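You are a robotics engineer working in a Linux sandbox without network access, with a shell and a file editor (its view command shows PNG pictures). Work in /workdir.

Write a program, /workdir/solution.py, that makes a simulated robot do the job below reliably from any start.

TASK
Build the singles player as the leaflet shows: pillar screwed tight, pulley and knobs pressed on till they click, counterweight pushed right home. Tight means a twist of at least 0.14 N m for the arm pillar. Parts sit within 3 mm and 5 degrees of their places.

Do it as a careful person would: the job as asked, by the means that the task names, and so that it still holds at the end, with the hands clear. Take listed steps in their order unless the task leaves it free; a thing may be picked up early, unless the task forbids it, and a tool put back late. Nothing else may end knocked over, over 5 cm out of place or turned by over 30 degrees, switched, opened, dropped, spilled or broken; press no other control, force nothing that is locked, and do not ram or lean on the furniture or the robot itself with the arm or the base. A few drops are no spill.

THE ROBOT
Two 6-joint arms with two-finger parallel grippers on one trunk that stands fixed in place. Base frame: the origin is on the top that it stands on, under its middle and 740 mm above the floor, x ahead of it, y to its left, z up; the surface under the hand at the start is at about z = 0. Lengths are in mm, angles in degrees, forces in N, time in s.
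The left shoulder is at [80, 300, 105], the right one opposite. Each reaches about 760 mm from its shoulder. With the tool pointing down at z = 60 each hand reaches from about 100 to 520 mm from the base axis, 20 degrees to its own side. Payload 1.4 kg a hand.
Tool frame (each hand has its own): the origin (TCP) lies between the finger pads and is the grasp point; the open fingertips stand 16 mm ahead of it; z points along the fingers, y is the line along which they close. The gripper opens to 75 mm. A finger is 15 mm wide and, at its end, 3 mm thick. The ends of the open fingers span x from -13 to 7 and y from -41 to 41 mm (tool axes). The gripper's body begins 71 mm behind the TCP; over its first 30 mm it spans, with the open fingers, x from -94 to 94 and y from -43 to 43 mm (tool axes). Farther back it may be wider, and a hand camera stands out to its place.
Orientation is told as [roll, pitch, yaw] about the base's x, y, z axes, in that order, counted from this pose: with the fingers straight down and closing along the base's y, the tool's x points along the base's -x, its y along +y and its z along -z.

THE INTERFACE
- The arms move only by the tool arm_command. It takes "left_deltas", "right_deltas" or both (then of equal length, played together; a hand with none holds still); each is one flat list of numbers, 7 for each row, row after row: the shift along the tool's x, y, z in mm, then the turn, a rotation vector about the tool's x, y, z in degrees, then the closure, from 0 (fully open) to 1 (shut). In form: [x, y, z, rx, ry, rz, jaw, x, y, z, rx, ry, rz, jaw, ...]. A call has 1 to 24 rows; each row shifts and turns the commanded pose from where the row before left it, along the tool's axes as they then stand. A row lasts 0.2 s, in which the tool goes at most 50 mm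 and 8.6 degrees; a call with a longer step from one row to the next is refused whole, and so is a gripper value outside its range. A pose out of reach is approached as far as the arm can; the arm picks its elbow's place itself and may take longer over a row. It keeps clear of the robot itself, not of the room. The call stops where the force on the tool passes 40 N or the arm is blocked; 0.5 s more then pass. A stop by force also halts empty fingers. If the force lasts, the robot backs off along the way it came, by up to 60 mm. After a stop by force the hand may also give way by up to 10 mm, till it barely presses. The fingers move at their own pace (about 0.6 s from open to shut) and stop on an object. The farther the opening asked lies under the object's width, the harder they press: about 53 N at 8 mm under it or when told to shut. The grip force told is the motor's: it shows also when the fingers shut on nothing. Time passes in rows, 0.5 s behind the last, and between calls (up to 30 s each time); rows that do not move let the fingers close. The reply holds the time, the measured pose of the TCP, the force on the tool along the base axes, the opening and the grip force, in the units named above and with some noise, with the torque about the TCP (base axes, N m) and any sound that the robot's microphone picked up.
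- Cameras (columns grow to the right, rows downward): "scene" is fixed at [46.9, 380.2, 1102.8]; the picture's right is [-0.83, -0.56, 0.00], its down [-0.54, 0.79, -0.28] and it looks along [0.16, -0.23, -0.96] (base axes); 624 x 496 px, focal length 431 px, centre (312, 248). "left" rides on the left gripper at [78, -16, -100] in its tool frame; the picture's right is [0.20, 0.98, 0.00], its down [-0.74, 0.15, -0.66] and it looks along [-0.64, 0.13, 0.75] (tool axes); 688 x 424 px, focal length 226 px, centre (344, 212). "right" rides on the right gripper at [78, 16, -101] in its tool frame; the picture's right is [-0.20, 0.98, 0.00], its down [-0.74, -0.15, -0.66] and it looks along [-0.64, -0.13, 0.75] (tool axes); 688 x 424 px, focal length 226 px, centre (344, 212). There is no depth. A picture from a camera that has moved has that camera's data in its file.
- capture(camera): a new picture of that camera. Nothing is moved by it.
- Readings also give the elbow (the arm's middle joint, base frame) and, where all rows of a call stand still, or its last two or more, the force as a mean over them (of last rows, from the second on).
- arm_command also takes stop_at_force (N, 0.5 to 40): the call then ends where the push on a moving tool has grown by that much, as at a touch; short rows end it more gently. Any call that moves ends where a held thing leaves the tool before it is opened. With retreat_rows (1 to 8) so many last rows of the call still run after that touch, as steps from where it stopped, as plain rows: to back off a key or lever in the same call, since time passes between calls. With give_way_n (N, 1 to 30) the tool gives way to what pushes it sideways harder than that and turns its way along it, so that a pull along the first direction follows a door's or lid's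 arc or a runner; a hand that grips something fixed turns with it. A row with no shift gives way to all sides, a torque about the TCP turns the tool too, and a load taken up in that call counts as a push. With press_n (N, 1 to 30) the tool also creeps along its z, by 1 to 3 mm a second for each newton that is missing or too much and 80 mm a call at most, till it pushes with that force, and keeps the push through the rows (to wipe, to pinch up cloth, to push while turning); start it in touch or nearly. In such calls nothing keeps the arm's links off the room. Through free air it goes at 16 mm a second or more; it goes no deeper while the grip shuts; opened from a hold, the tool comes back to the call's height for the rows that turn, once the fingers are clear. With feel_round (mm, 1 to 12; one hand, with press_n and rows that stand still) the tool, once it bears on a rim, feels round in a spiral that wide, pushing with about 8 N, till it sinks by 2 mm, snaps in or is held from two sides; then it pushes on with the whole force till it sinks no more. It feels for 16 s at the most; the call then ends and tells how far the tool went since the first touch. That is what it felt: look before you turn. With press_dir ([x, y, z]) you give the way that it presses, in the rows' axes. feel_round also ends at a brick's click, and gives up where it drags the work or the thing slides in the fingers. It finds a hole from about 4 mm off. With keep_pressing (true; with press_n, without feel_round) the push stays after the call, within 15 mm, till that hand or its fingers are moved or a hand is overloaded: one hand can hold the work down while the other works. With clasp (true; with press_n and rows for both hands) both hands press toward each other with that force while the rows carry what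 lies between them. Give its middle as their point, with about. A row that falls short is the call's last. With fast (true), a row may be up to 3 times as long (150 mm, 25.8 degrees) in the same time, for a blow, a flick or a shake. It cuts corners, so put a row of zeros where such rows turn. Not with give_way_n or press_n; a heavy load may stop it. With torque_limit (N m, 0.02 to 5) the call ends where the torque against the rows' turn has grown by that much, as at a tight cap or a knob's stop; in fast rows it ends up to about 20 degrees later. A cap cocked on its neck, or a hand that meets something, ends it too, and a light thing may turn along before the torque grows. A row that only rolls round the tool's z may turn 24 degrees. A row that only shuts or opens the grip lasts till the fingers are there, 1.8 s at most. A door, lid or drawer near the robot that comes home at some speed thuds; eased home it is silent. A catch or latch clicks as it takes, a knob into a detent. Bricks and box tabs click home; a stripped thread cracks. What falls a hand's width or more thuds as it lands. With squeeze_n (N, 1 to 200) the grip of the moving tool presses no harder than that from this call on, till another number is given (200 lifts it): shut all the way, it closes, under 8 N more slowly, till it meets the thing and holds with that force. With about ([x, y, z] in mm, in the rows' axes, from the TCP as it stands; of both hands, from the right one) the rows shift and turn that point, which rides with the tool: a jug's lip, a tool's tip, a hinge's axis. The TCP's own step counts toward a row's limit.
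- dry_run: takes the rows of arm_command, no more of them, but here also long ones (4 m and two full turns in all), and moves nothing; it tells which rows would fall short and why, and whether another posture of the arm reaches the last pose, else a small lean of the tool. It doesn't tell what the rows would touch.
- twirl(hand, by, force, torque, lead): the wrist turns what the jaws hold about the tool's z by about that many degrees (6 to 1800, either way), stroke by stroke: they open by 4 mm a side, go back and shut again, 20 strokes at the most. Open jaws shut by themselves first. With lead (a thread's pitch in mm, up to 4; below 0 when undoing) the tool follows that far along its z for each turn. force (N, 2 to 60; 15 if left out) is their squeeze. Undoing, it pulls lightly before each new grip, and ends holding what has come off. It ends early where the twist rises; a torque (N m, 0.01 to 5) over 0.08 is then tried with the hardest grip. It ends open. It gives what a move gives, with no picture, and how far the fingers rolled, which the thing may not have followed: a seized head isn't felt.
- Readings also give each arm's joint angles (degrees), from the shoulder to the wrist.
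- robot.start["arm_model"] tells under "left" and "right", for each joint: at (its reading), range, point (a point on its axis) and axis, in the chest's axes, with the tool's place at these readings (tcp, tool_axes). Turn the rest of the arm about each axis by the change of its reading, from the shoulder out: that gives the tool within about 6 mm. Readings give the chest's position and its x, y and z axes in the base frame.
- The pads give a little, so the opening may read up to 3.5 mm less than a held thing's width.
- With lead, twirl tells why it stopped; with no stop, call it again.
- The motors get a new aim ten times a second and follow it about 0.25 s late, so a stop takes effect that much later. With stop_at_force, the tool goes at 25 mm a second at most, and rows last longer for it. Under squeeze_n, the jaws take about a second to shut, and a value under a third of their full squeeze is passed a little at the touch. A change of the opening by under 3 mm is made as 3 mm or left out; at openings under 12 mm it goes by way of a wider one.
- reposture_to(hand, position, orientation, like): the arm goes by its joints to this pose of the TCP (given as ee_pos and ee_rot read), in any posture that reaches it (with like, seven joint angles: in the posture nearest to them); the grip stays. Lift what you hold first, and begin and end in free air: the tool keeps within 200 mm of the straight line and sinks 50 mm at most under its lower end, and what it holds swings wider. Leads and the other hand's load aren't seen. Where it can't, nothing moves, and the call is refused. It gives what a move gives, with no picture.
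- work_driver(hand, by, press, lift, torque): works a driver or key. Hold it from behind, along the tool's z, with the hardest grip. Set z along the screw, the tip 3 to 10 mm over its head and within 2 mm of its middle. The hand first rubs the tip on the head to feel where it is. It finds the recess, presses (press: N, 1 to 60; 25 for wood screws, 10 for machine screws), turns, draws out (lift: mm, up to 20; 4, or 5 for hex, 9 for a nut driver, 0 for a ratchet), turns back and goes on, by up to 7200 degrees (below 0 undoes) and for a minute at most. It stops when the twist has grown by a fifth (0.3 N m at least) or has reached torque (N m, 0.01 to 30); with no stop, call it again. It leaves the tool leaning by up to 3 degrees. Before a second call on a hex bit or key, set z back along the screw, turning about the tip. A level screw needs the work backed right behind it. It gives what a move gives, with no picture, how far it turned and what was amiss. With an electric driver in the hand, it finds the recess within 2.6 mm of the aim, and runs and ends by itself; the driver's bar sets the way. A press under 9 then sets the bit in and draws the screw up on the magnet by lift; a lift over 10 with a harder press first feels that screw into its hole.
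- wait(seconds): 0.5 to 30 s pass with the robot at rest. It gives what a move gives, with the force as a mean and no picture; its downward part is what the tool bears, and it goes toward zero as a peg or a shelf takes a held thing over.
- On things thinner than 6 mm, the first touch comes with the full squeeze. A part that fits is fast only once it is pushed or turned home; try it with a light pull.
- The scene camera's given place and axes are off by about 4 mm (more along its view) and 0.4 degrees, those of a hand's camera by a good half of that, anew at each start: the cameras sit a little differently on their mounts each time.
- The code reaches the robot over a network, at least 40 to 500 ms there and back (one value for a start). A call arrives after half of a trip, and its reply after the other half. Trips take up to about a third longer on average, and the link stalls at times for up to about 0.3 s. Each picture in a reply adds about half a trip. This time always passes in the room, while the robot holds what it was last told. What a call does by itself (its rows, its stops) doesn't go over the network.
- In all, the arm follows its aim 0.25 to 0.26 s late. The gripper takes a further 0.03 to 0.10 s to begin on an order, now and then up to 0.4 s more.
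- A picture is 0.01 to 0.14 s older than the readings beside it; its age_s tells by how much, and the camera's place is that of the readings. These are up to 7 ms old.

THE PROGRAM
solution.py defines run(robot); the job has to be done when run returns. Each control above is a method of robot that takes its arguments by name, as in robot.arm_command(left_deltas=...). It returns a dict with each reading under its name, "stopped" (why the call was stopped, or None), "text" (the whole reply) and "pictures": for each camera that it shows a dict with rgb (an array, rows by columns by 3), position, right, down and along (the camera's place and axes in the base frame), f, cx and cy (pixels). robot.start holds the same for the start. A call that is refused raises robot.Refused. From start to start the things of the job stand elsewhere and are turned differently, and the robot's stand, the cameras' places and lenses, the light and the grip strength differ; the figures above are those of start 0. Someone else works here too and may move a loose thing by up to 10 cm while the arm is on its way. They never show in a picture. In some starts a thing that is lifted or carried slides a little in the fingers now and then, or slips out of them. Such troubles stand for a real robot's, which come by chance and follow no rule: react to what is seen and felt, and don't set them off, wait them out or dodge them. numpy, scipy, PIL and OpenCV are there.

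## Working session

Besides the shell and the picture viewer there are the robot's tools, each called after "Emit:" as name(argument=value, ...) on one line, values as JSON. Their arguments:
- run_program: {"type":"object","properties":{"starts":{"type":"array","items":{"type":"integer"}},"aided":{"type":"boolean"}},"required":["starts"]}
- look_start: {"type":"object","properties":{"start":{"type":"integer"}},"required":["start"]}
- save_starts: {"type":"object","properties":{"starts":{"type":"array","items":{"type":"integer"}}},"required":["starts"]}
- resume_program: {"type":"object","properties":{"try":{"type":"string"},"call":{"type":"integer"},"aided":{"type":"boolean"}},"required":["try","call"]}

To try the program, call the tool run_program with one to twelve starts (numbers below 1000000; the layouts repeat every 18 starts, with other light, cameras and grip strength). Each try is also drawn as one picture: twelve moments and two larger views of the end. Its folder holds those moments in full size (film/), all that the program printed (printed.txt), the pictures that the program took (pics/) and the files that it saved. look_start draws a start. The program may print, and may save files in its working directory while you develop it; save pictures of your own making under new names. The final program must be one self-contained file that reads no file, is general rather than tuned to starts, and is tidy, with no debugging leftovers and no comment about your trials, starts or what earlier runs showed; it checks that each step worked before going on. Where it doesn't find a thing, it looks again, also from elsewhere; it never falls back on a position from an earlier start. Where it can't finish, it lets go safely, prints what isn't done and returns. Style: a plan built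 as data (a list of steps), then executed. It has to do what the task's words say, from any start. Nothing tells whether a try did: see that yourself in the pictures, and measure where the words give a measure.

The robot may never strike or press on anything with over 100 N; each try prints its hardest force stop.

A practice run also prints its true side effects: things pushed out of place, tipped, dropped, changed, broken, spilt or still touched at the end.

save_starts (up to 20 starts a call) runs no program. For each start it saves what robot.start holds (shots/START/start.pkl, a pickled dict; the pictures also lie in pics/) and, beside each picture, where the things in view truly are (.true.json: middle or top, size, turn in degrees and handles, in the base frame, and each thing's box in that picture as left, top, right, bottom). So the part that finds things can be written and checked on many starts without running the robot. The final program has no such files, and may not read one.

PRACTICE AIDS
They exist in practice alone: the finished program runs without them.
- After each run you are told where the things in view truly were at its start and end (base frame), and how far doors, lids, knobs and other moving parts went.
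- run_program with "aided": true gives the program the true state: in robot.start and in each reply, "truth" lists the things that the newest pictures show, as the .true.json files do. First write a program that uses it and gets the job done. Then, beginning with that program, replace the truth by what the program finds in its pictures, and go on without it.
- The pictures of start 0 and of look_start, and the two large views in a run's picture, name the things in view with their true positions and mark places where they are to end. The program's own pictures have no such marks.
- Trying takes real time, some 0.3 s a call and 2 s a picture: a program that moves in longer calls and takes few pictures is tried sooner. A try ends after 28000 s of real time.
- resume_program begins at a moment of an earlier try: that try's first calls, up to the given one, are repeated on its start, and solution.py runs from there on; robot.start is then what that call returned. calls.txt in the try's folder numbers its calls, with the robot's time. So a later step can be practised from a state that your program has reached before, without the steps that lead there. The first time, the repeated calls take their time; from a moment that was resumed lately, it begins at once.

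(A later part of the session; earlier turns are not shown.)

```bash
cd /workdir && cat src/e_cell.py src/f_find.py
```

```text
# ---------------------------------------------------------------- the work cell: what stands where, and ways through it

FLAT = (12, 12, .01, .01, .01, 3)       # the spread for a thing that lies level at a known height
GROUND = ('table', 'blue')
Sighting = namedtuple('Sighting', 'view name pose weight support')


def joint_path(arm, stations, step, swing):
    """Joint angles from station to station, slowing down at each."""
    path = []
    for a, b in zip(stations, stations[1:]):
        points = np.array([arm.frames(a + (b - a) * t)[-1][:3, 3] for t in np.linspace(0, 1, 4)])
        n = int(max(norm(np.diff(points, axis=0)).sum() / step, norm(b - a) / swing)) + 2
        t = np.arange(1, n + 1) / n
        path += list(a + (b - a) * (t - .12 * np.sin(2 * np.pi * t))[:, None])
    return path


def raised(arm, q, lift):
    """A posture like q with the hand higher; it draws in and tips outward as the joints demand."""
    foot, _, _, wrist, _ = arm.frames(q)
    out, _, up = unmove(foot, wrist[:3, 3]) + (-20, 0, lift)
    angles = arm.elbow(min(out, np.sqrt(max(500 ** 2 - up ** 2, 0))), up)
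    return np.clip(np.r_[q[0], angles, q[1:4].sum() - angles.sum(), q[4:]], LOW + 2, HIGH - 2)


class Cell:
    def __init__(self, robot):
        self.robot = robot
        self.sounds = []        # the snaps and pops of the present step
        self.arms = [Arm(robot, name, self.sounds) for name in ('left', 'right')]
        self.mat = self.plinth = self.leaflet = None
        self.loose = {}         # where the parts lie that are not built in
        self.built = []         # the steps that are done
        self.views = []         # the pictures that serve the calibration
        self.random = np.random.default_rng(0)

    def other(self, arm):
        return self.arms[arm is self.arms[0]]

    def assembly(self):
        return [solid for step in self.built for solid in placed(step.part.solids, self.plinth @ step.seat)]

    def fixtures(self):
        return [*placed(PLINTH, self.plinth), *self.assembly(), *placed(CRADLE, self.mat),
                *placed(LEAFLET, self.leaflet), *MAST, *FOOT_PLATES]

    def things(self, but=None):
        """The solids of all that stands on the mat and the table."""
        return self.fixtures() + [solid for part, X in self.loose.items() if part is not but
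                                  for solid in placed(part.solids, X)]

    def on_mat(self, points):
        """How far inside the mat's edge these points lie."""
        beyond = abs(unmove(self.mat, points)[..., :2]) - MAT[0].posts[0]
        return MAT[0].rounded - norm(np.maximum(beyond, 0)) - np.minimum(beyond.max(-1), 0)

    def ground(self, points):
        """The height of what a thing would rest on, at or under these points."""
        spots = np.asarray(points) * (1, 1, 0)
        return np.select([PLINTH[0].moved(self.plinth).gap(spots + 30 * UP) < 0,
                          CRADLE[0].moved(self.mat).gap(spots + 10 * UP) < 0, self.on_mat(spots) > 0],
                         [PLINTH_TOP, CRADLE_BED, MAT_TOP])

    def laid(self, part, attitude, spot):
        """The part's pose if it rests in that attitude with its middle over the spot."""
        X = shift(*spot[:2] - part.middle(attitude)[:2]) @ attitude
        return shift(z=float(self.ground(part.middle(X))) - part.lowest(X)) @ X

    def propped(self, part, X):
        """The pose in which the part, tipping downhill from X, leans on whatever stands higher under it."""
        for _ in range(2):
            dots = dots_of(placed(part.solids, X))
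            middle, floor = dots.mean(0), self.ground(dots)
            if np.ptp(floor) == 0:
                break
            plane = np.c_[np.ones(len(dots)), (dots - middle)[:, :2]]
            lift, *slope = linprog([1, *-5 * unit(floor @ plane[:, 1:])], -plane, dots[:, 2] - floor,
                                   bounds=[(None, None), (-.7, .7), (-.7, .7)]).x
            tip = twist([0, 0, lift, *np.degrees(np.arctan([slope[1], -slope[0], 0]))])
            X = shift(*middle) @ tip @ shift(*-middle) @ X
        return X

    def lies_low(self, part, X):
        """Whether the part lies level on the table or the mat, not on the plinth or on other things."""
        return abs(X[2, :3]).max() > .999 and part.lowest(X) < CRADLE_BED + 2

    def off_edge(self, part, X, margin):
        """Whether the part keeps that far from the mat's edge."""
        inside = self.on_mat(dots_of(placed(part.solids, X)))
        return inside.min() > margin or inside.max() < -margin

    def obstacles(self, arm, but=None, parked=False):
        hand, links = self.other(arm).body(PARKED if parked else None)
        return Obstacles([TABLE, *placed(MAT, self.mat), *self.things(but), *hand, *links])

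    def room(self, arm, q, obstacles, enough, load=(), width=None):
        """The least gap between the arm, with what it holds, and all else."""
        hand, links = arm.body(q, width)
        load, own = placed(load, arm.tool(q)), Obstacles(links[:2])
        least = obstacles.room(hand + load + links[1:], enough)
        return least if least < 0 else min(own.room(load, least), own.room(hand, least - LEEWAY, -LEEWAY) + LEEWAY)

    def route(self, arm, goal, load=(), margin=14.):
        """Stations in joint space that lead to the goal clear of everything."""
        obstacles, ends = self.obstacles(arm), (arm.q, goal)
        spots = [arm.tool(q)[:3, 3] for q in ends]
        snug = [self.room(arm, q, obstacles, margin, load) - 1.5 for q in ends]

        def free(stations, margin):
            path = joint_path(arm, stations, 9, 2.5)
            for i in np.argsort(np.arange(len(path)) % 5, kind='stable'):
                at = arm.tool(path[i])[:3, 3]
                need = min(margin, *(gap + max(0, norm(at - spot) - 35) / 4 for gap, spot in zip(snug, spots)))
                if self.room(arm, path[i], obstacles, need, load) < need:
                    return False
            return not any(arm.cramped(q) for q in path[::3]) or arm.allows(path, len(path) - 2)

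        def arches():
            for lift in (0, 20, 45, 80, 130, 190):
                top = max(spot[2] for spot in spots) + lift
                for lifts in ((lift, lift), [top - spot[2] for spot in spots]):
                    yield [arm.q, *(raised(arm, q, up) for q, up in zip(ends, lifts) if up > 1), goal]

        def detours():
            for _ in range(60):
                first, last = (raised(arm, q, self.random.uniform(20, 200)) for q in ends)
                between = self.random.normal(np.r_[(first[0] + last[0]) / 2, PARKED[1:]], (15, 15, 20, 15, 20, 50))
                yield [arm.q, first, np.clip(between, LOW + 3, HIGH - 3), last, goal]

        for ways, share in ((arches, 1), (arches, .6), (detours, .6), (arches, .3), (detours, .3)):
            for stations in ways():
                if free(stations, margin * share):
                    return stations
        raise Trouble(f'the {arm.name} arm finds no free way')

    def travel(self, arm, goal, load=(), margin=14.):
        if not arm.drive(joint_path(arm, self.route(arm, goal, load, margin), 36, 7)):
            raise Trouble(f'the {arm.name} arm was stopped on its way')

    def park(self, arm):
        if abs(arm.q - PARKED).max() > 3:
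            self.travel(arm, PARKED)

    def look(self, arm):
        return arm.look(sum(self.other(arm).body(), []))

    def overview(self):
        view = Camera(self.robot, 'scene').capture()
        view.screens = [solid for arm in self.arms for solid in sum(arm.body(), [])]
        return view

    # Finding the big things

    def find_flat(self, views, solids, against, z, spread, turns):
        """Where a big thing of one colour lies, from the patch of that colour."""
        proofs = [(view.eye, *view.evidence(solids[0].colour, against, 7)) for view in views]
        spots = np.vstack([eye + (far - eye)[votes > 0] * ((z - eye[2]) / (far[votes > 0, 2:] - eye[2]))
                           for eye, far, votes in proofs])
        if len(spots) < 20:
            raise Trouble(f'nothing {solids[0].colour} is in sight')

        def score(v):
            solid = solids[0].moved(shift(v[0], v[1], z) @ rz(v[2]))
            return sum(votes[solid.hides(eye, far)].sum() for eye, far, votes in proofs)

        x, y, yaw = max((best_of(score, (*np.median(spots, axis=0)[:2], yaw), spread) for yaw in turns), key=score)
        return shift(x, y, z) @ rz(yaw)

    def find_leaflet(self, views):
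        proofs = [(view.eye, *view.evidence('white', GROUND + ('black',), 9)) for view in views]

        def pose(v):
            return levelled(self.mat, 0) @ shift(183 + np.clip(v[0], -25, 25), v[1]) @ rz(np.clip(v[2], -5, 5))

        def score(v):
            solid = LEAFLET[0].moved(pose(v))
            return sum(votes[solid.hides(eye, far)].sum() for eye, far, votes in proofs)

        self.leaflet = pose(best_of(score, (0, 0, 0), (5, 70, 1))) @ shift(-6)     # rather too near than too far

    def get_bearings(self):
        """Lifts the arms, looks about, and finds the mat, the plinth and the leaflet roughly."""
        for arm in self.arms:
            arm.drive(joint_path(arm, [arm.q, raised(arm, arm.q, 90), np.r_[arm.q[0], PARKED[1:]]], 36, 7))
        for azimuth in (35, -5, PARKED[0]):
            for arm in self.arms:
                arm.drive(joint_path(arm, [arm.q, np.r_[azimuth, PARKED[1:]]], 36, 7))
                self.views.append(self.look(arm))
        views = [*self.views, self.overview()]
        self.mat = self.find_flat(views, MAT, ['table'], MAT_TOP, (25, 70, 4), (0,))
        self.plinth = self.find_flat(views, PLINTH, GROUND, PLINTH_TOP, (30, 30, 20), (0, 60, 120))
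        self.find_leaflet(views)

    # Calibration

    def lookouts(self, arm):
        """Many postures that keep the hand high, each with its camera's pose."""
        found = []
        for q in self.random.uniform((-110, -45, 50, 25, 50, -112), (110, 45, 130, 85, 130, 112), (9000, 6)):
            tool = arm.tool(q)
            camera = tool @ arm.mount
            if 140 < tool[2, 3] < 300 and tool[2, 2] < -.65 and camera[2, 2] < -.45 and camera[2, 3] > 200:
                found.append((q, camera))
        return found

    @staticmethod
    def in_frame(camera, points):
        """Which points a hand's camera at that pose has in its picture, past the gripper."""
        p = unmove(camera, points)
        across, down = abs(p[..., 0]) / np.maximum(p[..., 2], 1), p[..., 1] / np.maximum(p[..., 2], 1)
        return (across < 1.4) & (abs(down) < .86) & ((down < -.15) | (across > .9))

    def calibration_postures(self, arm, count):
        """Postures as unlike as can be that all show the plinth from nearby."""
        corners = move(self.plinth, [(x, y, 0) for x in (-125, 0, 125) for y in (-100, 0, 100)])
        rated = sorted(self.lookouts(arm), key=lambda pair: norm(pair[1][:3, 3] - self.plinth[:3, 3])
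                       - 45 * self.in_frame(pair[1], corners).sum())
        obstacles = self.obstacles(arm, parked=True)
        pool = np.array(list(itertools.islice(
            (q for q, _ in rated if self.room(arm, q, obstacles, 45) >= 45 and not arm.cramped(q)), 150)))
        chosen = [pool[0]]
        while len(chosen) < count:
            apart = [norm((pool - q) / (1.5, 1, 1, 1, 1, 3)) for q in chosen]
            chosen.append(pool[np.argmax(np.min(apart, axis=0))])
        return sorted(chosen, key=lambda q: q[5])

    def sighting(self, view, name, rough):
        """The plinth's or the mat's pose in a picture's own frame, with the weight that it deserves."""
        solids, X = {'plinth': (PLINTH, self.plinth), 'mat': (MAT, self.mat)}[name]
        screens = placed(PLINTH[:1] * (name == 'mat'), self.plinth) + placed(LEAFLET, self.leaflet) + MAST
        if rough:
            far, votes = view.evidence('brown', GROUND, 9)

            def tried(v, X=X):
                return view.T @ twist(np.r_[0, 0, 0, v[:3]]) @ inv(view.T) @ shift(*v[3:5]) @ X @ rz(v[5])

            usual = np.array([3, 3, 3, 12, 12, 4])
            X = tried(best_of(lambda v: votes[solids[0].moved(tried(v)).hides(view.eye, far)].sum()
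                              - np.square(v / usual).sum(), 0 * usual, usual))
        spread = (12, 12, 12, 2, 2, 2) if rough else (5, 5, 5, 1, 1, 1)
        seen = fit([view], solids, X, spread, view.T, screens=screens)
        scatter = np.linalg.inv(seen.info + 1e-5 * np.eye(6)) + np.diag(np.repeat((.5, .15), 3) ** 2)
        return Sighting(view, name, inv(view.T) @ seen.pose, np.linalg.cholesky(np.linalg.inv(scatter)).T,
                        seen.support * (seen.count > 60))

    def adjust(self, sightings):
        """Finds the arms' errors and the plinth's and mat's places that explain the sightings best."""
        sightings = [seen for seen in sightings if seen.support > .45]
        if len({seen.view.arm for seen in sightings}) < 2:
            raise Trouble('the plinth was not seen well enough')

        def unpack(x):
            return ({arm: x[14 * i:14 * i + 14] for i, arm in enumerate(self.arms)},
                    {'plinth': shift(*x[28:30], PLINTH_TOP) @ rz(x[30]), 'mat': shift(*x[31:33], MAT_TOP) @ rz(x[33])})

        def misses(x):
            errors, marks = unpack(x)
            out = [weight @ untwist(inv(view.arm.tool(view.q, errors[view.arm]) @ view.arm.mount)
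                                    @ marks[name] @ inv(pose)) for view, name, pose, weight, _ in sightings]
            out = [miss / np.sqrt(1 + norm(miss) / 6) for miss in out]
            for arm in self.arms:
                drift = arm.tool(arm.home, errors[arm]) - arm.frames(arm.home)[-1]
                out += [(errors[arm] - USUAL_ERRORS) / ERROR_SPREAD, drift[:3, 3] / 4]
            return np.concatenate(out)

        start = np.concatenate([*(arm.errors for arm in self.arms),
                                *((X[0, 3], X[1, 3], heading(X[:, 0])) for X in (self.plinth, self.mat))])
        errors, marks = unpack(least_squares(misses, start, x_scale='jac', ftol=1e-4).x)
        self.plinth, self.mat = marks['plinth'], marks['mat']
        for arm in self.arms:
            arm.errors = errors[arm]
        for view in self.views:
            view.arm.aim_view(view)

    def calibrate(self):
        for arm in self.arms:
            for q in self.calibration_postures(arm, 6):
                self.travel(arm, q, margin=40)
                self.views.append(self.look(arm))
            self.travel(arm, PARKED, margin=40)
        self.work_out_errors()

    def work_out_errors(self):
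        for arm in self.arms:
            arm.find_mount([view for view in self.views if view.arm is arm])
        for view in self.views:
            view.arm.aim_view(view)
        either_way = []
        for self.plinth in (self.plinth, self.plinth @ rz(180)):
            either_way.append((self.plinth, [self.sighting(view, 'plinth', True) for view in self.views]))
        self.plinth, sightings = max(either_way, key=lambda way: sum(seen.support for seen in way[1]))
        self.adjust(sightings)
        self.mat = self.find_flat(self.views[::2], MAT, ['table'], MAT_TOP, (25, 70, 4), (0,))
        self.mat = fit(self.views[::2], MAT, self.mat, FLAT, screens=self.things()).pose
        self.find_leaflet(self.views)
        for _ in range(2):
            self.adjust([self.sighting(view, name, False) for view in self.views for name in ('plinth', 'mat')])


# ---------------------------------------------------------------- finding the loose parts

SEARCH_ORDER = [PLATTER, TONE_ARM, HUB, ADAPTER, IDLER, BEARING, VOLUME_KNOB, SPEED_KNOB, PULLEY, REST, WEIGHT, PILLAR]
Pattern = namedtuple('Pattern', 'ways steps levels colours weights')
Find = namedtuple('Find', 'merit pose support')
MERIT = attrgetter('merit')
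PLAUSIBLE, SURE = .56, .77      # merits of a find


def samples(solids, heights):
    """Points at these heights in the solids, which count for their colours, and round them, which count against."""
    dots = dots_of(solids)
    spans = (np.arange(low - 8, high + 8, 2.) for low, high in zip(dots.min(0)[:2], dots.max(0)))
    grid = np.array(list(itertools.product(*spans, heights)))
    gaps = np.array([solid.gap(grid) for solid in solids])
    colours = np.array([NAMES.index(solid.colour) for solid in solids])[gaps.argmin(0)]
    zones, present, rows = ((gaps.min(0) < -1, 1), (abs(gaps.min(0) - 5.5) < 2, -.7)), np.unique(colours), []
    for colour, (where, weight) in itertools.product(present, zones):
        points = np.random.default_rng(0).permutation(grid[where & (colours == colour)])[:80]
        rows += [(*point, colour, weight / len(points) / len(present)) for point in points]
    rows = np.array(rows)
    return rows[:, :3], rows[:, 3].astype(int), rows[:, 4]


class Chart:
    """The colours that the pictures agree on, on a grid at two heights over the ground."""
    PITCH, LEVELS = 2.5, (4., 12.)

    def __init__(self, cell, views, spots):
        self.corner = spots.min(0)[:2] - 110
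        counts = ((np.ptp(spots, axis=0)[:2] + 220) / self.PITCH).astype(int)
        flat = self.corner + self.PITCH * np.moveaxis(np.indices(counts), 0, -1)
        floor = np.dstack([flat, cell.ground(np.dstack([flat, 0 * flat[..., 0]]))])
        self.points = np.array([floor + level * UP for level in self.LEVELS])
        points, screens = self.points.reshape(-1, 3), cell.fixtures()
        votes = np.zeros((len(points), len(NAMES)), np.float32)
        on_table = (abs(points[:, 1] - cell.mat[1, 3]) < TABLE_END) & (points[:, 0] > -55)
        for view in views:
            near = np.flatnonzero(on_table & (norm(points - view.eye) < 600))
            near = near[view.sees(points[near], screens)]
            u, v = view.pixels(points[near]).round().astype(int).T
            votes[near, view.names[v, u]] += np.square(300 / norm(points[near] - view.eye))
        self.shares = (votes @ LIKENESS / (votes.sum(1, keepdims=True) + .1)).reshape(*self.points.shape[:3], -1)

    def blank(self, solids):
        """Wipes out what these solids account for."""
        for solid in solids:
            near = norm(self.points - solid.centre) < solid.radius + 4
            near[near] = solid.gap(self.points[near]) < 4
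            self.shares[near] = 0

    def pattern(self, part, attitude):
        """The part's samples as steps on the grid, for each of its turns."""
        X = shift(*-part.middle(attitude)[:2], -part.lowest(attitude)) @ attitude
        points, colours, weights = samples(placed(part.solids, X), self.LEVELS)
        turns = [rz(yaw) for yaw in part.yaws(attitude, 5 if part.folds else 15)]
        steps = np.array([np.round(move(T, points)[:, :2] / self.PITCH) for T in turns]).astype(int)
        return Pattern([T @ attitude for T in turns], steps, np.searchsorted(self.LEVELS, points[:, 2]), colours, weights)

    def rough_match(self, pattern):
        """How well the pattern matches at each cell, on average over its turns."""
        reach, match = abs(pattern.steps).max(), 0
        for level, colour in set(zip(pattern.levels, pattern.colours)):
            own = (pattern.levels == level) & (pattern.colours == colour)
            kernel = np.zeros((2 * reach + 1,) * 2, np.float32)
            np.add.at(kernel, tuple(np.moveaxis(pattern.steps[:, own] + reach, -1, 0)), pattern.weights[own])
            match += cv2.filter2D(self.shares[level, ..., colour], -1, kernel, borderType=cv2.BORDER_CONSTANT)
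        return match / len(pattern.ways)

    def best_turns(self, pattern, cells):
        """The turns of the pattern that match best at any of these cells, as (score, attitude, spot)."""
        at = np.clip(cells[:, None] + pattern.steps[:, None], 0, np.array(self.shares.shape[1:3]) - 1)
        scores = self.shares[pattern.levels, at[..., 0], at[..., 1], pattern.colours] @ pattern.weights
        best = scores.max(1)
        tops = [k for k in np.argsort(-best) if best[k] >= max(best[k - 1], best[(k + 1) % len(best)])][:3]
        return [(best[k], pattern.ways[k], self.corner + self.PITCH * cells[scores[k].argmax()]) for k in tops]

    def guesses(self, part):
        """The likeliest places of the part, each as a list of the attitudes and spots to try there."""
        patterns = [self.pattern(part, attitude) for attitude in part.attitudes()]
        match = np.max([self.rough_match(pattern) for pattern in patterns], axis=0)
        peaks = np.argwhere((match == cv2.dilate(match, np.ones((11, 11)))) & (match > max(.02, .3 * match.max())))
        around, places = np.array(list(itertools.product(range(-3, 4), repeat=2))), []
        for peak in sorted(peaks, key=lambda peak: -match[tuple(peak)])[:30]:
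            options = [option for pattern in patterns for option in self.best_turns(pattern, peak + around)]
            top = max(score for score, _, _ in options)
            places.append((top, [(way, spot) for score, way, spot in options if score > .7 * top]))
        return [options for top, options in sorted(places, key=lambda place: -place[0]) if top > .1]


class Finder(Cell):
    def open_spots(self):
        """A grid over the table, where a part might lie."""
        spots = np.array(list(itertools.product(range(-50, 560, 30), range(-570, 571, 30), [0.])))
        spots += np.c_[0 * spots[:, 0], self.mat[1, 3] + 0 * spots[:, 0], 0 * spots[:, 0]]
        spots[:, 2] = self.ground(spots) + 10
        return spots[np.min([solid.gap(spots) for solid in self.fixtures()], axis=0) > 6]

    def clearness(self, arm, q, spots):
        """How well the arm's camera shows each spot from that posture, from 0 to 1."""
        camera = arm.tool(q) @ arm.mount
        rays = unmove(camera, spots)
        steep = (camera[2, 3] - spots[:, 2]) / norm(rays)
        worth = self.in_frame(camera, spots) * np.minimum(330 / norm(rays) * np.minimum(steep + .3, 1), 1) ** 3
        seen = np.flatnonzero(worth > .1)
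        for solid in [*placed(PLINTH[:1], self.plinth), *MAST, *arm.body(q)[1][:2], self.other(arm).body(PARKED)[1][0]]:
            worth[seen] *= ~solid.hides(camera[:3, 3], spots[seen], 8)
        return worth

    def survey(self, spots, known=()):
        """Takes pictures till each spot has been seen well from two places, counting the known ones."""
        lack = 1.3 - sum(self.clearness(view.arm, view.q, spots) for view in known) * np.ones(len(spots))
        offers = [(arm, q, self.clearness(arm, q, spots)) for arm in self.arms for q, _ in self.lookouts(arm)]
        obstacles, chosen = {arm: self.obstacles(arm, parked=True) for arm in self.arms}, []
        while len(chosen) < 14:
            gains = [np.minimum(worth, np.maximum(lack, 0)) @ np.maximum(lack, 0) for _, _, worth in offers]
            if max(gains) < min(1.5, len(spots) / 20):
                break
            arm, q, worth = offers.pop(np.argmax(gains))
            if self.room(arm, q, obstacles[arm], 45) >= 45 and not arm.cramped(q):
                chosen.append((arm, q))
                lack -= worth
        views = []
        for arm in self.arms:
            for q in sorted((q for own, q in chosen if own is arm), key=lambda q: q[0]):
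                self.park(self.other(arm))
                self.travel(arm, q, margin=40)
                views.append(self.look(arm))
        return views

    def refind_plinth(self):
        """Finds the plinth after it has been moved."""
        was = self.plinth
        views = self.survey(move(was, [(x, y, 12) for x in range(-210, 211, 60) for y in range(-180, 181, 60)]))
        rough = self.find_flat(views, PLINTH, GROUND, PLINTH_TOP, (30, 30, 20), heading(was[:, 0]) + np.r_[-60, 0, 60])
        model = PLINTH + placed(self.assembly(), inv(was))
        self.plinth = max((fit(views, model, rough @ rz(yaw), FLAT) for yaw in (0, 180)), key=SUPPORT).pose

    def rated(self, views, part, seen, screens):
        """A fit's merit, by the part's edges and by its colours."""
        contrasts = [view.contrast(placed(part.solids, seen.pose), screens) for view in views]
        contrasts = [value for value in contrasts if value is not None]
        return .65 * seen.support + .35 * np.mean(contrasts) if contrasts and seen.count >= 40 else 0.

    def settled(self, views, part, attitude, spot, rounds):
        """The part's best fit near the spot, lying flat or leaning off an edge."""
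        X, screens = self.laid(part, attitude, spot), self.things(part)
        seen, start = fit(views, part.solids, X, (6, 6, .5, .05, .05, 10), None, rounds, screens, .02), X
        for Y in (self.propped(part, Y) for Y in (X, seen.pose)):
            if norm(Y[2, :3] - X[2, :3]) > .02:
                leaning = fit(views, part.solids, Y, (6, 6, 2.5, 6, 6, 10), None, rounds, screens, .02)
                seen, start = (leaning, Y) if leaning.support > seen.support + .04 else (seen, start)
        merit = self.rated(views, part, seen, screens) - .03 * (X[2, 2] < .5)
        return Find(merit, shift(z=part.lowest(start) - part.lowest(seen.pose)) @ seen.pose, seen.support)

    def perched(self, views, part, X, spread):
        """The part's best fit near X if it rests on other things, at whatever height and slant."""
        things = self.things(part)
        seen = fit(views, part.solids, X, spread, screens=things, swell=.005)
        gap = Obstacles([TABLE, *placed(MAT, self.mat), *things]).room(placed(part.solids, seen.pose), 9, -9)
        return Find((self.rated(views, part, seen, things) - .04) * (abs(gap) < 7), seen.pose, seen.support)

    @staticmethod
    def by_colour(views, part, X):
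        """The pose near X, free in all directions, that matches the part's colours best."""
        solids, middle = placed(part.solids, X), part.middle(X)
        points, colours, weights = samples(solids, np.arange(part.lowest(X) + 2, dots_of(solids)[:, 2].max(), 3))

        def pose(v):
            return shift(*middle) @ twist(v) @ shift(*-middle)

        def score(v):
            pixels = [np.clip(view.pixels(move(pose(v), points)), 0, view.size - 1).round().astype(int) for view in views]
            return sum(LIKENESS[view.names[at[:, 1], at[:, 0]], colours] @ weights for view, at in zip(views, pixels))

        return pose(best_of(score, (0, 0, 15, 0, 0, 0), (25, 25, 15, 12, 12, 30), 14, 300)) @ X

    def nearest_views(self, views, point):
        showing = [view for view in views if view.sees(point[None], self.things())[0]]
        return sorted(showing, key=lambda view: norm(view.eye - point))[:4]

    def find(self, part, views, chart, hint=None):
        """The best of the fits at the places that the chart suggests; the weight is first looked for in its cradle."""
        best, places = Find(0., None, 0.), chart.guesses(part)
        cradle = [(levelled(self.mat, 0) @ ry(90), move(self.mat, CRADLE[0].centre))]
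        for place in [cradle] * (part is WEIGHT) + places:
            nearest = self.nearest_views(views, part.middle(self.laid(part, *place[0])))
            best = max(best, *(self.settled(nearest, part, *guess, COARSE[2:6]) for guess in place), key=MERIT)
            if best.merit > (PLAUSIBLE if place is cradle else SURE):
                return best
        starts = [place[0] for place in places[:4]] + [(way, hint) for way in part.attitudes()[:2] if hint is not None]
        for X in (self.laid(part, *start) for start in starts if best.merit < PLAUSIBLE + .1):
            nearest = self.nearest_views(views, part.middle(X) + 40 * UP)
            best = max(best, self.perched(nearest, part, self.by_colour(nearest, part, X), (6, 6, 6, 6, 6, 8)), key=MERIT)
        return best

    def seek(self, parts, around=None, known=()):
        """Looks for these parts, the large ones first: round the given point, and then all over the table."""
        for reach in [160] * (around is not None) + [None]:
            spots = self.open_spots()
            spots = spots[norm(spots - around * (1, 1, 0)) < reach] if reach else spots
            views, known = [*known, *self.survey(spots, known)], ()
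            chart = Chart(self, views, spots)
            chart.blank([solid for part, X in self.loose.items() for solid in placed(part.solids, X)])
            for part in sorted(parts, key=SEARCH_ORDER.index):
                merit, X, _ = self.find(part, views, chart, around)
                if merit > PLAUSIBLE:
                    self.loose[part] = X
                    chart.blank(placed(part.solids, X))
            parts = [part for part in parts if part not in self.loose]
            if not parts:
                break

    def study(self, view, part):
        """Corrects a loose part's pose by a close picture."""
        X = self.loose[part]
        attitude, spot = untilted(X), part.middle(X)
        best = self.settled([view], part, attitude, spot, COARSE)
        if not self.lies_low(part, X):
            best = max(best, self.perched([view], part, X, (5, 5, 2.5, 3, 3, 5)), key=MERIT)
        for ways, wanted in (([attitude], 1 if part is REST else SURE), (part.attitudes(), SURE - .08)):
            if best.merit < wanted:
                best = max(best, *(self.settled([view], part, rz(yaw) @ way, spot, COARSE)
                                   for way in ways for yaw in part.yaws(way, 30)), key=MERIT)
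        if best.merit < PLAUSIBLE and (best.support < .6 or best.merit < .4):      # shiny metal shows little colour
            raise Astray(f'the {part.name} is not where it was')
        self.loose[part] = best.pose
```

```bash
cd /workdir && cat src/g_plan.py
```

```text
# ---------------------------------------------------------------- planning grips and the way of a part to its seat

SLACK = 11.         # how much wider than a part the fingers stand as they come and go
SNUG = .55          # the share of that, and of the other clearances, that has to do in a tight spot
HOVER = 42.         # how far above its grip the hand stops to look at a part
STANDOFF = 11.5     # how far short of the first touch it stops to look at a seat
AFAR = (0, 90, 75, 90, 0)       # a posture, but for its azimuth, with the hand well away from the robot
STEEPEST = np.cos(np.radians(54))
ACROSS = ry(-90)                # turns the tool to point at a part's axis from its x side
COST = attrgetter('cost')
Approach = namedtuple('Approach', 'way reach force')    # from where and how far the hand comes, and how hard it pushes
FROM_ABOVE = Approach(UP, HOVER, 0)


def bite(part, lean):
    """The tool's pose on a part, leaning so from its axis: as deep as what lies under the part allows."""
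    low, high = part.band
    for height, depth in itertools.product((.5, .6, .7, .8), np.arange(5, 14.1, .5)):
        G = shift(z=low + (high - low) * (height if abs(lean) < 90 else 1 - height)) @ ry(lean + 180) @ shift(z=-depth)
        tips = move(G, FINGER)
        if ((abs(lean) > 60 or tips[:, 2].min() > low + 1.7) and (abs(lean) < 120 or tips[:, 2].max() < high - 1.7)
                and (not 35 < abs(lean) < 145 or (-np.sign(lean) * tips[:, 0]).max() < part.width(0) / 2 - part.spare)):
            return G
    return None


def squared(part, X):
    """The pose of a round part, turned about its axis so that its y is level."""
    return X if part.folds or abs(X[2, 2]) > .9999 else X @ rz(heading(X[2, :2]))


@dataclass
class Hold:
    """One way for an arm to have a part at some pose."""
    arm: Arm
    pose: np.ndarray    # the part's
    grip: np.ndarray    # the tool's, in the part's frame
    width: float
    cost: float
    ease: float = 1.    # the share of the usual clearances that it has

    @property
    def tool(self):
        return self.pose @ self.grip

    @property
    def opening(self):
        return min(OPEN, self.width + SLACK * self.ease)


class Planner:
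    """Finds the next carry for a step: to the seat if that can be done, else to where the part can be taken anew."""

    def __init__(self, cell, step, shunned=()):
        self.cell, self.step, self.part, self.shunned = cell, step, step.part, shunned
        self.obstacles = {arm: cell.obstacles(arm, self.part, parked=True) for arm in cell.arms}
        bites = ((lean, bite(self.part, lean)) for lean in np.arange(-172.5, 180.1, 7.5))
        self.bites = {lean: G for lean, G in bites if G is not None}
        self.known, self.questions = {}, 0

    def fits(self, hold, approach):
        """Whether the hand is clear there and on its approach."""
        arm, own, others = hold.arm, Obstacles(placed(self.part.solids, hold.pose)), self.obstacles[hold.arm]
        postures = []
        for back in (0, approach.reach, approach.reach / 2):
            q = arm.solve(shift(*approach.way * back) @ hold.tool, 2.5 if back == 0 else 1.5)
            if q is None:
                return False
            hand, links = arm.body(q, hold.opening)
            for obstacles, movers, gap in ((others, hand[:2], 1), (own, hand, 2), (others, hand[2:], 5),
                                           (others, links[1:], 8), (Obstacles(links[:2]), hand, 2 - LEEWAY)):
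                gap = min(gap, gap * hold.ease)
                if obstacles.room(movers, gap, gap) < gap:
                    return False
            postures.append(q)
        there, above, between = postures
        last = [above, between, there, there + arm.strain_for(-approach.way * approach.force, there)]
        if (last[-1] < LOW).any() or (last[-1] > HIGH).any():
            return False
        if not any(arm.cramped(q) for q in last):
            return True
        stations = [arm.q, np.r_[arm.q[0], AFAR], np.r_[above[0], AFAR], raised(arm, above, 60)]
        self.questions += 1
        return self.questions < 250 and arm.allows(
            [*(q for a, b in zip(stations, stations[1:]) for q in np.linspace(a, b, 5)[1:]), *last], len(last))

    def awkwardness(self, arm, T):
        """What speaks against that pose of the tool: joints near their limits, a lean, an earlier failure there."""
        q = arm.solve(T, 2.5) if norm(T[:2, 3] - (60, 300 * arm.side)) < 680 else None
        if q is None:
            return np.inf
        return ((1, 1, 3, 1, 1, 1) @ np.exp(-np.minimum(q - LOW, HIGH - q) / 7) + 2 * abs(T[2, 1]) + 2 * (T[2, 0] + .15) ** 2
                + sum(3 for bad in self.shunned if norm(untwist(inv(bad) @ T)) < 25))

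    def grips(self, leans, ease):
        """The ways to take the part, each as its kind, the tool's pose, the width and a cost."""
        part, length = self.part, self.part.band[1]
        for side in part.sides or range(0, 360, 15):
            for lean in leans or self.bites:
                grip = rz(side) @ self.bites[lean] @ shift(z=4 * (ease - 1))
                yield (lean, side * bool(part.folds)), grip, part.width(side), 0
            for flip in (90, -90) * (len(part.solids) == 1 and not leans):
                yield ('by its ends', flip), rz(side) @ shift(11.5, 0, length / 2) @ ACROSS @ rz(flip), length, 3

    def holds(self, poses, approach=FROM_ABOVE, leans=None, ease=1.):
        """The best hold of each kind on the part, for any of the poses (each comes with a cost)."""
        kinds = {}
        for (X, extra), (kind, grip, width, cost) in itertools.product(poses, self.grips(leans, ease)):
            T = X @ grip
            for arm in self.cell.arms * bool(T[2, 2] < -STEEPEST and abs(T[2, 1]) < .6):
                hold = Hold(arm, X, grip, width, extra + cost + self.awkwardness(arm, T), ease)
                if np.isfinite(hold.cost):
                    kinds.setdefault((arm.name, kind), []).append(hold)
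        best = {kind: next((hold for hold in sorted(holds, key=COST) if self.fits(hold, approach)), None)
                for kind, holds in kinds.items()}
        return {kind: hold for kind, hold in best.items() if hold}

    def seatings(self):
        step, seat = self.step, self.cell.plinth @ self.step.seat
        poses = [(seat @ rz(360 * k / self.part.folds), 0) for k in range(self.part.folds)] or [(seat, 0)]
        for force, ease in itertools.product((step.force + 5, 0), (1, SNUG)):
            holds = self.holds(poses, Approach(seat[:3, 2], step.travel + STANDOFF, force), ease=ease)
            if holds:
                return holds
        raise Trouble(f'no hand can get at the seat of the {self.part.name}')

    def strokes(self):
        """The holds, 10 degrees apart, of the longest clockwise stroke round the part in its seat."""
        seat, width, best = self.cell.plinth @ self.step.seat, self.part.width(0), (-1e9, [])
        for arm, lean in itertools.product(self.cell.arms, np.arange(-45, 46, 7.5)):
            holds = [Hold(arm, seat, rz(-side) @ self.bites[lean], width, 0) for side in range(0, 360, 10)]
            fitting = [arm.solve(hold.tool, 5) is not None and self.fits(hold, Approach(UP, 24, 3)) for hold in holds]
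            for first in np.flatnonzero(fitting):
                n = next(n for n in range(12) if n == 11 or not fitting[(first + n) % 36])
                stroke = (holds * 2)[first:first + n]
                swing = abs(np.diff([arm.solve(hold.tool) for hold in stroke], axis=0)).sum(0)
                best = max(best, (n - abs(lean) / 10 - swing[:5].sum() / 100, stroke), key=lambda pair: pair[0])
        if len(best[1]) < 3:
            raise Trouble(f'no hand has room to turn the {self.part.name}')
        return best[1]

    def pinch(self, short):
        """A hold over the tube, one finger behind the weight, which is so far short, and one before the pivot."""
        X, holds = self.cell.plinth @ self.step.seat @ shift(z=short), []
        between = shift(21.3, 0, (WEIGHT_LENGTH - PIVOT_TO_WEIGHT - short) / 2) @ ACROSS
        for arm, side, flip in itertools.product(self.cell.arms, range(0, 360, 10), (90, -90)):
            grip = rz(side) @ between @ rz(flip) @ shift(-1.7)
            T = X @ grip
            if T[2, 2] < -.78:
                holds.append(Hold(arm, X, grip, OPEN, self.awkwardness(arm, T) + 8 * (1 + T[2, 2])))
        for ease, hold in itertools.product((1, SNUG), sorted(holds, key=COST)):
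            if np.isfinite(hold.cost) and self.fits(replace(hold, ease=ease), Approach(UP, 30, 0)):
                return hold
        raise Trouble(f'no hand has room to push the {self.part.name} home')

    def takings(self, X):
        key = X.tobytes()
            self.known[key] = self.holds([(squared(self.part, X), 0)])

    def puttings(self, X):
        """Like takings; a round part may also be let go a little short of upright."""
        holds = dict(self.takings(X))
        if X[2, 2] > .99 and not self.part.folds:
            leans = [lean for lean in self.bites if 40 < abs(lean) < 70]
            poses = [(X @ rz(yaw) @ ry(tilt), 1 + tilt / 8) for yaw in range(0, 360, 45) for tilt in (8, 16)]
            poses = [(shift(z=self.part.lowest(X) - self.part.lowest(Y)) @ Y, cost) for Y, cost in poses]
            holds = {**self.holds(poses, leans=leans), **holds}
        return holds

    def rests(self, start, attitude, any_turn=False):
        """Free places to put the part down in that attitude, the handiest first."""
        cell, part = self.cell, self.part
        feet = np.array([(60, 300), (60, -300)])
        near = [feet[np.argmin(norm(feet - X[:2, 3]))] for X in (start, cell.plinth @ self.step.seat)]
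        spots = np.array(list(itertools.product(range(100, 460, 30), range(-600, 601, 30))), float)
        spots = spots[abs(spots[:, 1] - cell.mat[1, 3]) < TABLE_END - 60]
        awkward = sum(np.square((norm(spots - foot) - 320) / 60) for foot in near) + norm(spots - start[:2, 3]) / 200
        things, used = Obstacles(cell.things(part)), []
        yaws = range(0, 360, 45) if any_turn or attitude[2, 2] < .5 or part.folds else (0,)
        for spot in spots[np.argsort(awkward)]:
            if len(used) < 10 and all(norm(spot - other) > 50 for other in used):
                poses = [cell.laid(part, rz(yaw) @ attitude, spot) for yaw in yaws]
                poses = [X for X in poses if cell.off_edge(part, X, 10) and things.room(placed(part.solids, X), 28) >= 28]
                used += [spot] * bool(poses)
                yield from poses

    @staticmethod
    def match(takings, puttings):
        kinds = [kind for kind in takings if kind in puttings]
        return min(((takings[k], puttings[k]) for k in kinds), key=lambda p: p[0].cost + p[1].cost, default=None)

    def next_carry(self, X):
        """The holds at which to take the part and to let it go, and whether that is in its seat."""
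        seatings, takings = self.seatings(), self.takings(X) or self.holds([(squared(self.part, X), 0)], ease=SNUG)
        if not takings:
            raise Astray(f'no hand can get at the {self.part.name}')
        direct = self.match(takings, seatings)
        if direct:
            return *direct, True
        good = []
        for Y in self.rests(X, ACROSS if self.step.how == 'squeeze' else EYE):
            if self.match(self.takings(Y), seatings):
                good.append(self.takings(Y) if self.match(takings, self.takings(Y)) else self.puttings(Y))
                carry = self.match(takings, good[-1])
                if carry:
                    return *carry, False
        fallback = None
        for Y in self.rests(X, ACROSS if X[2, 2] < .5 else EYE):
            carry = self.match(takings, self.takings(Y))
            fallback = fallback or carry
            if carry and any(self.match(self.takings(Y), onward) for onward in good):
                return *carry, False
        if not fallback:
            raise Astray(f'there is no way to bring the {self.part.name} to its seat')
        return *fallback, False

    def way_out(self, taken):
        """Where to put the part in hand down: where it was taken, if it lay well there."""
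        if self.cell.lies_low(self.part, taken.pose):
            return taken
        for Y in self.rests(taken.pose, untilted(taken.pose), any_turn=True):
            if self.fits(replace(taken, pose=Y), FROM_ABOVE):
                return replace(taken, pose=Y)
        raise Trouble(f'there is no room to put the {self.part.name} down')
```

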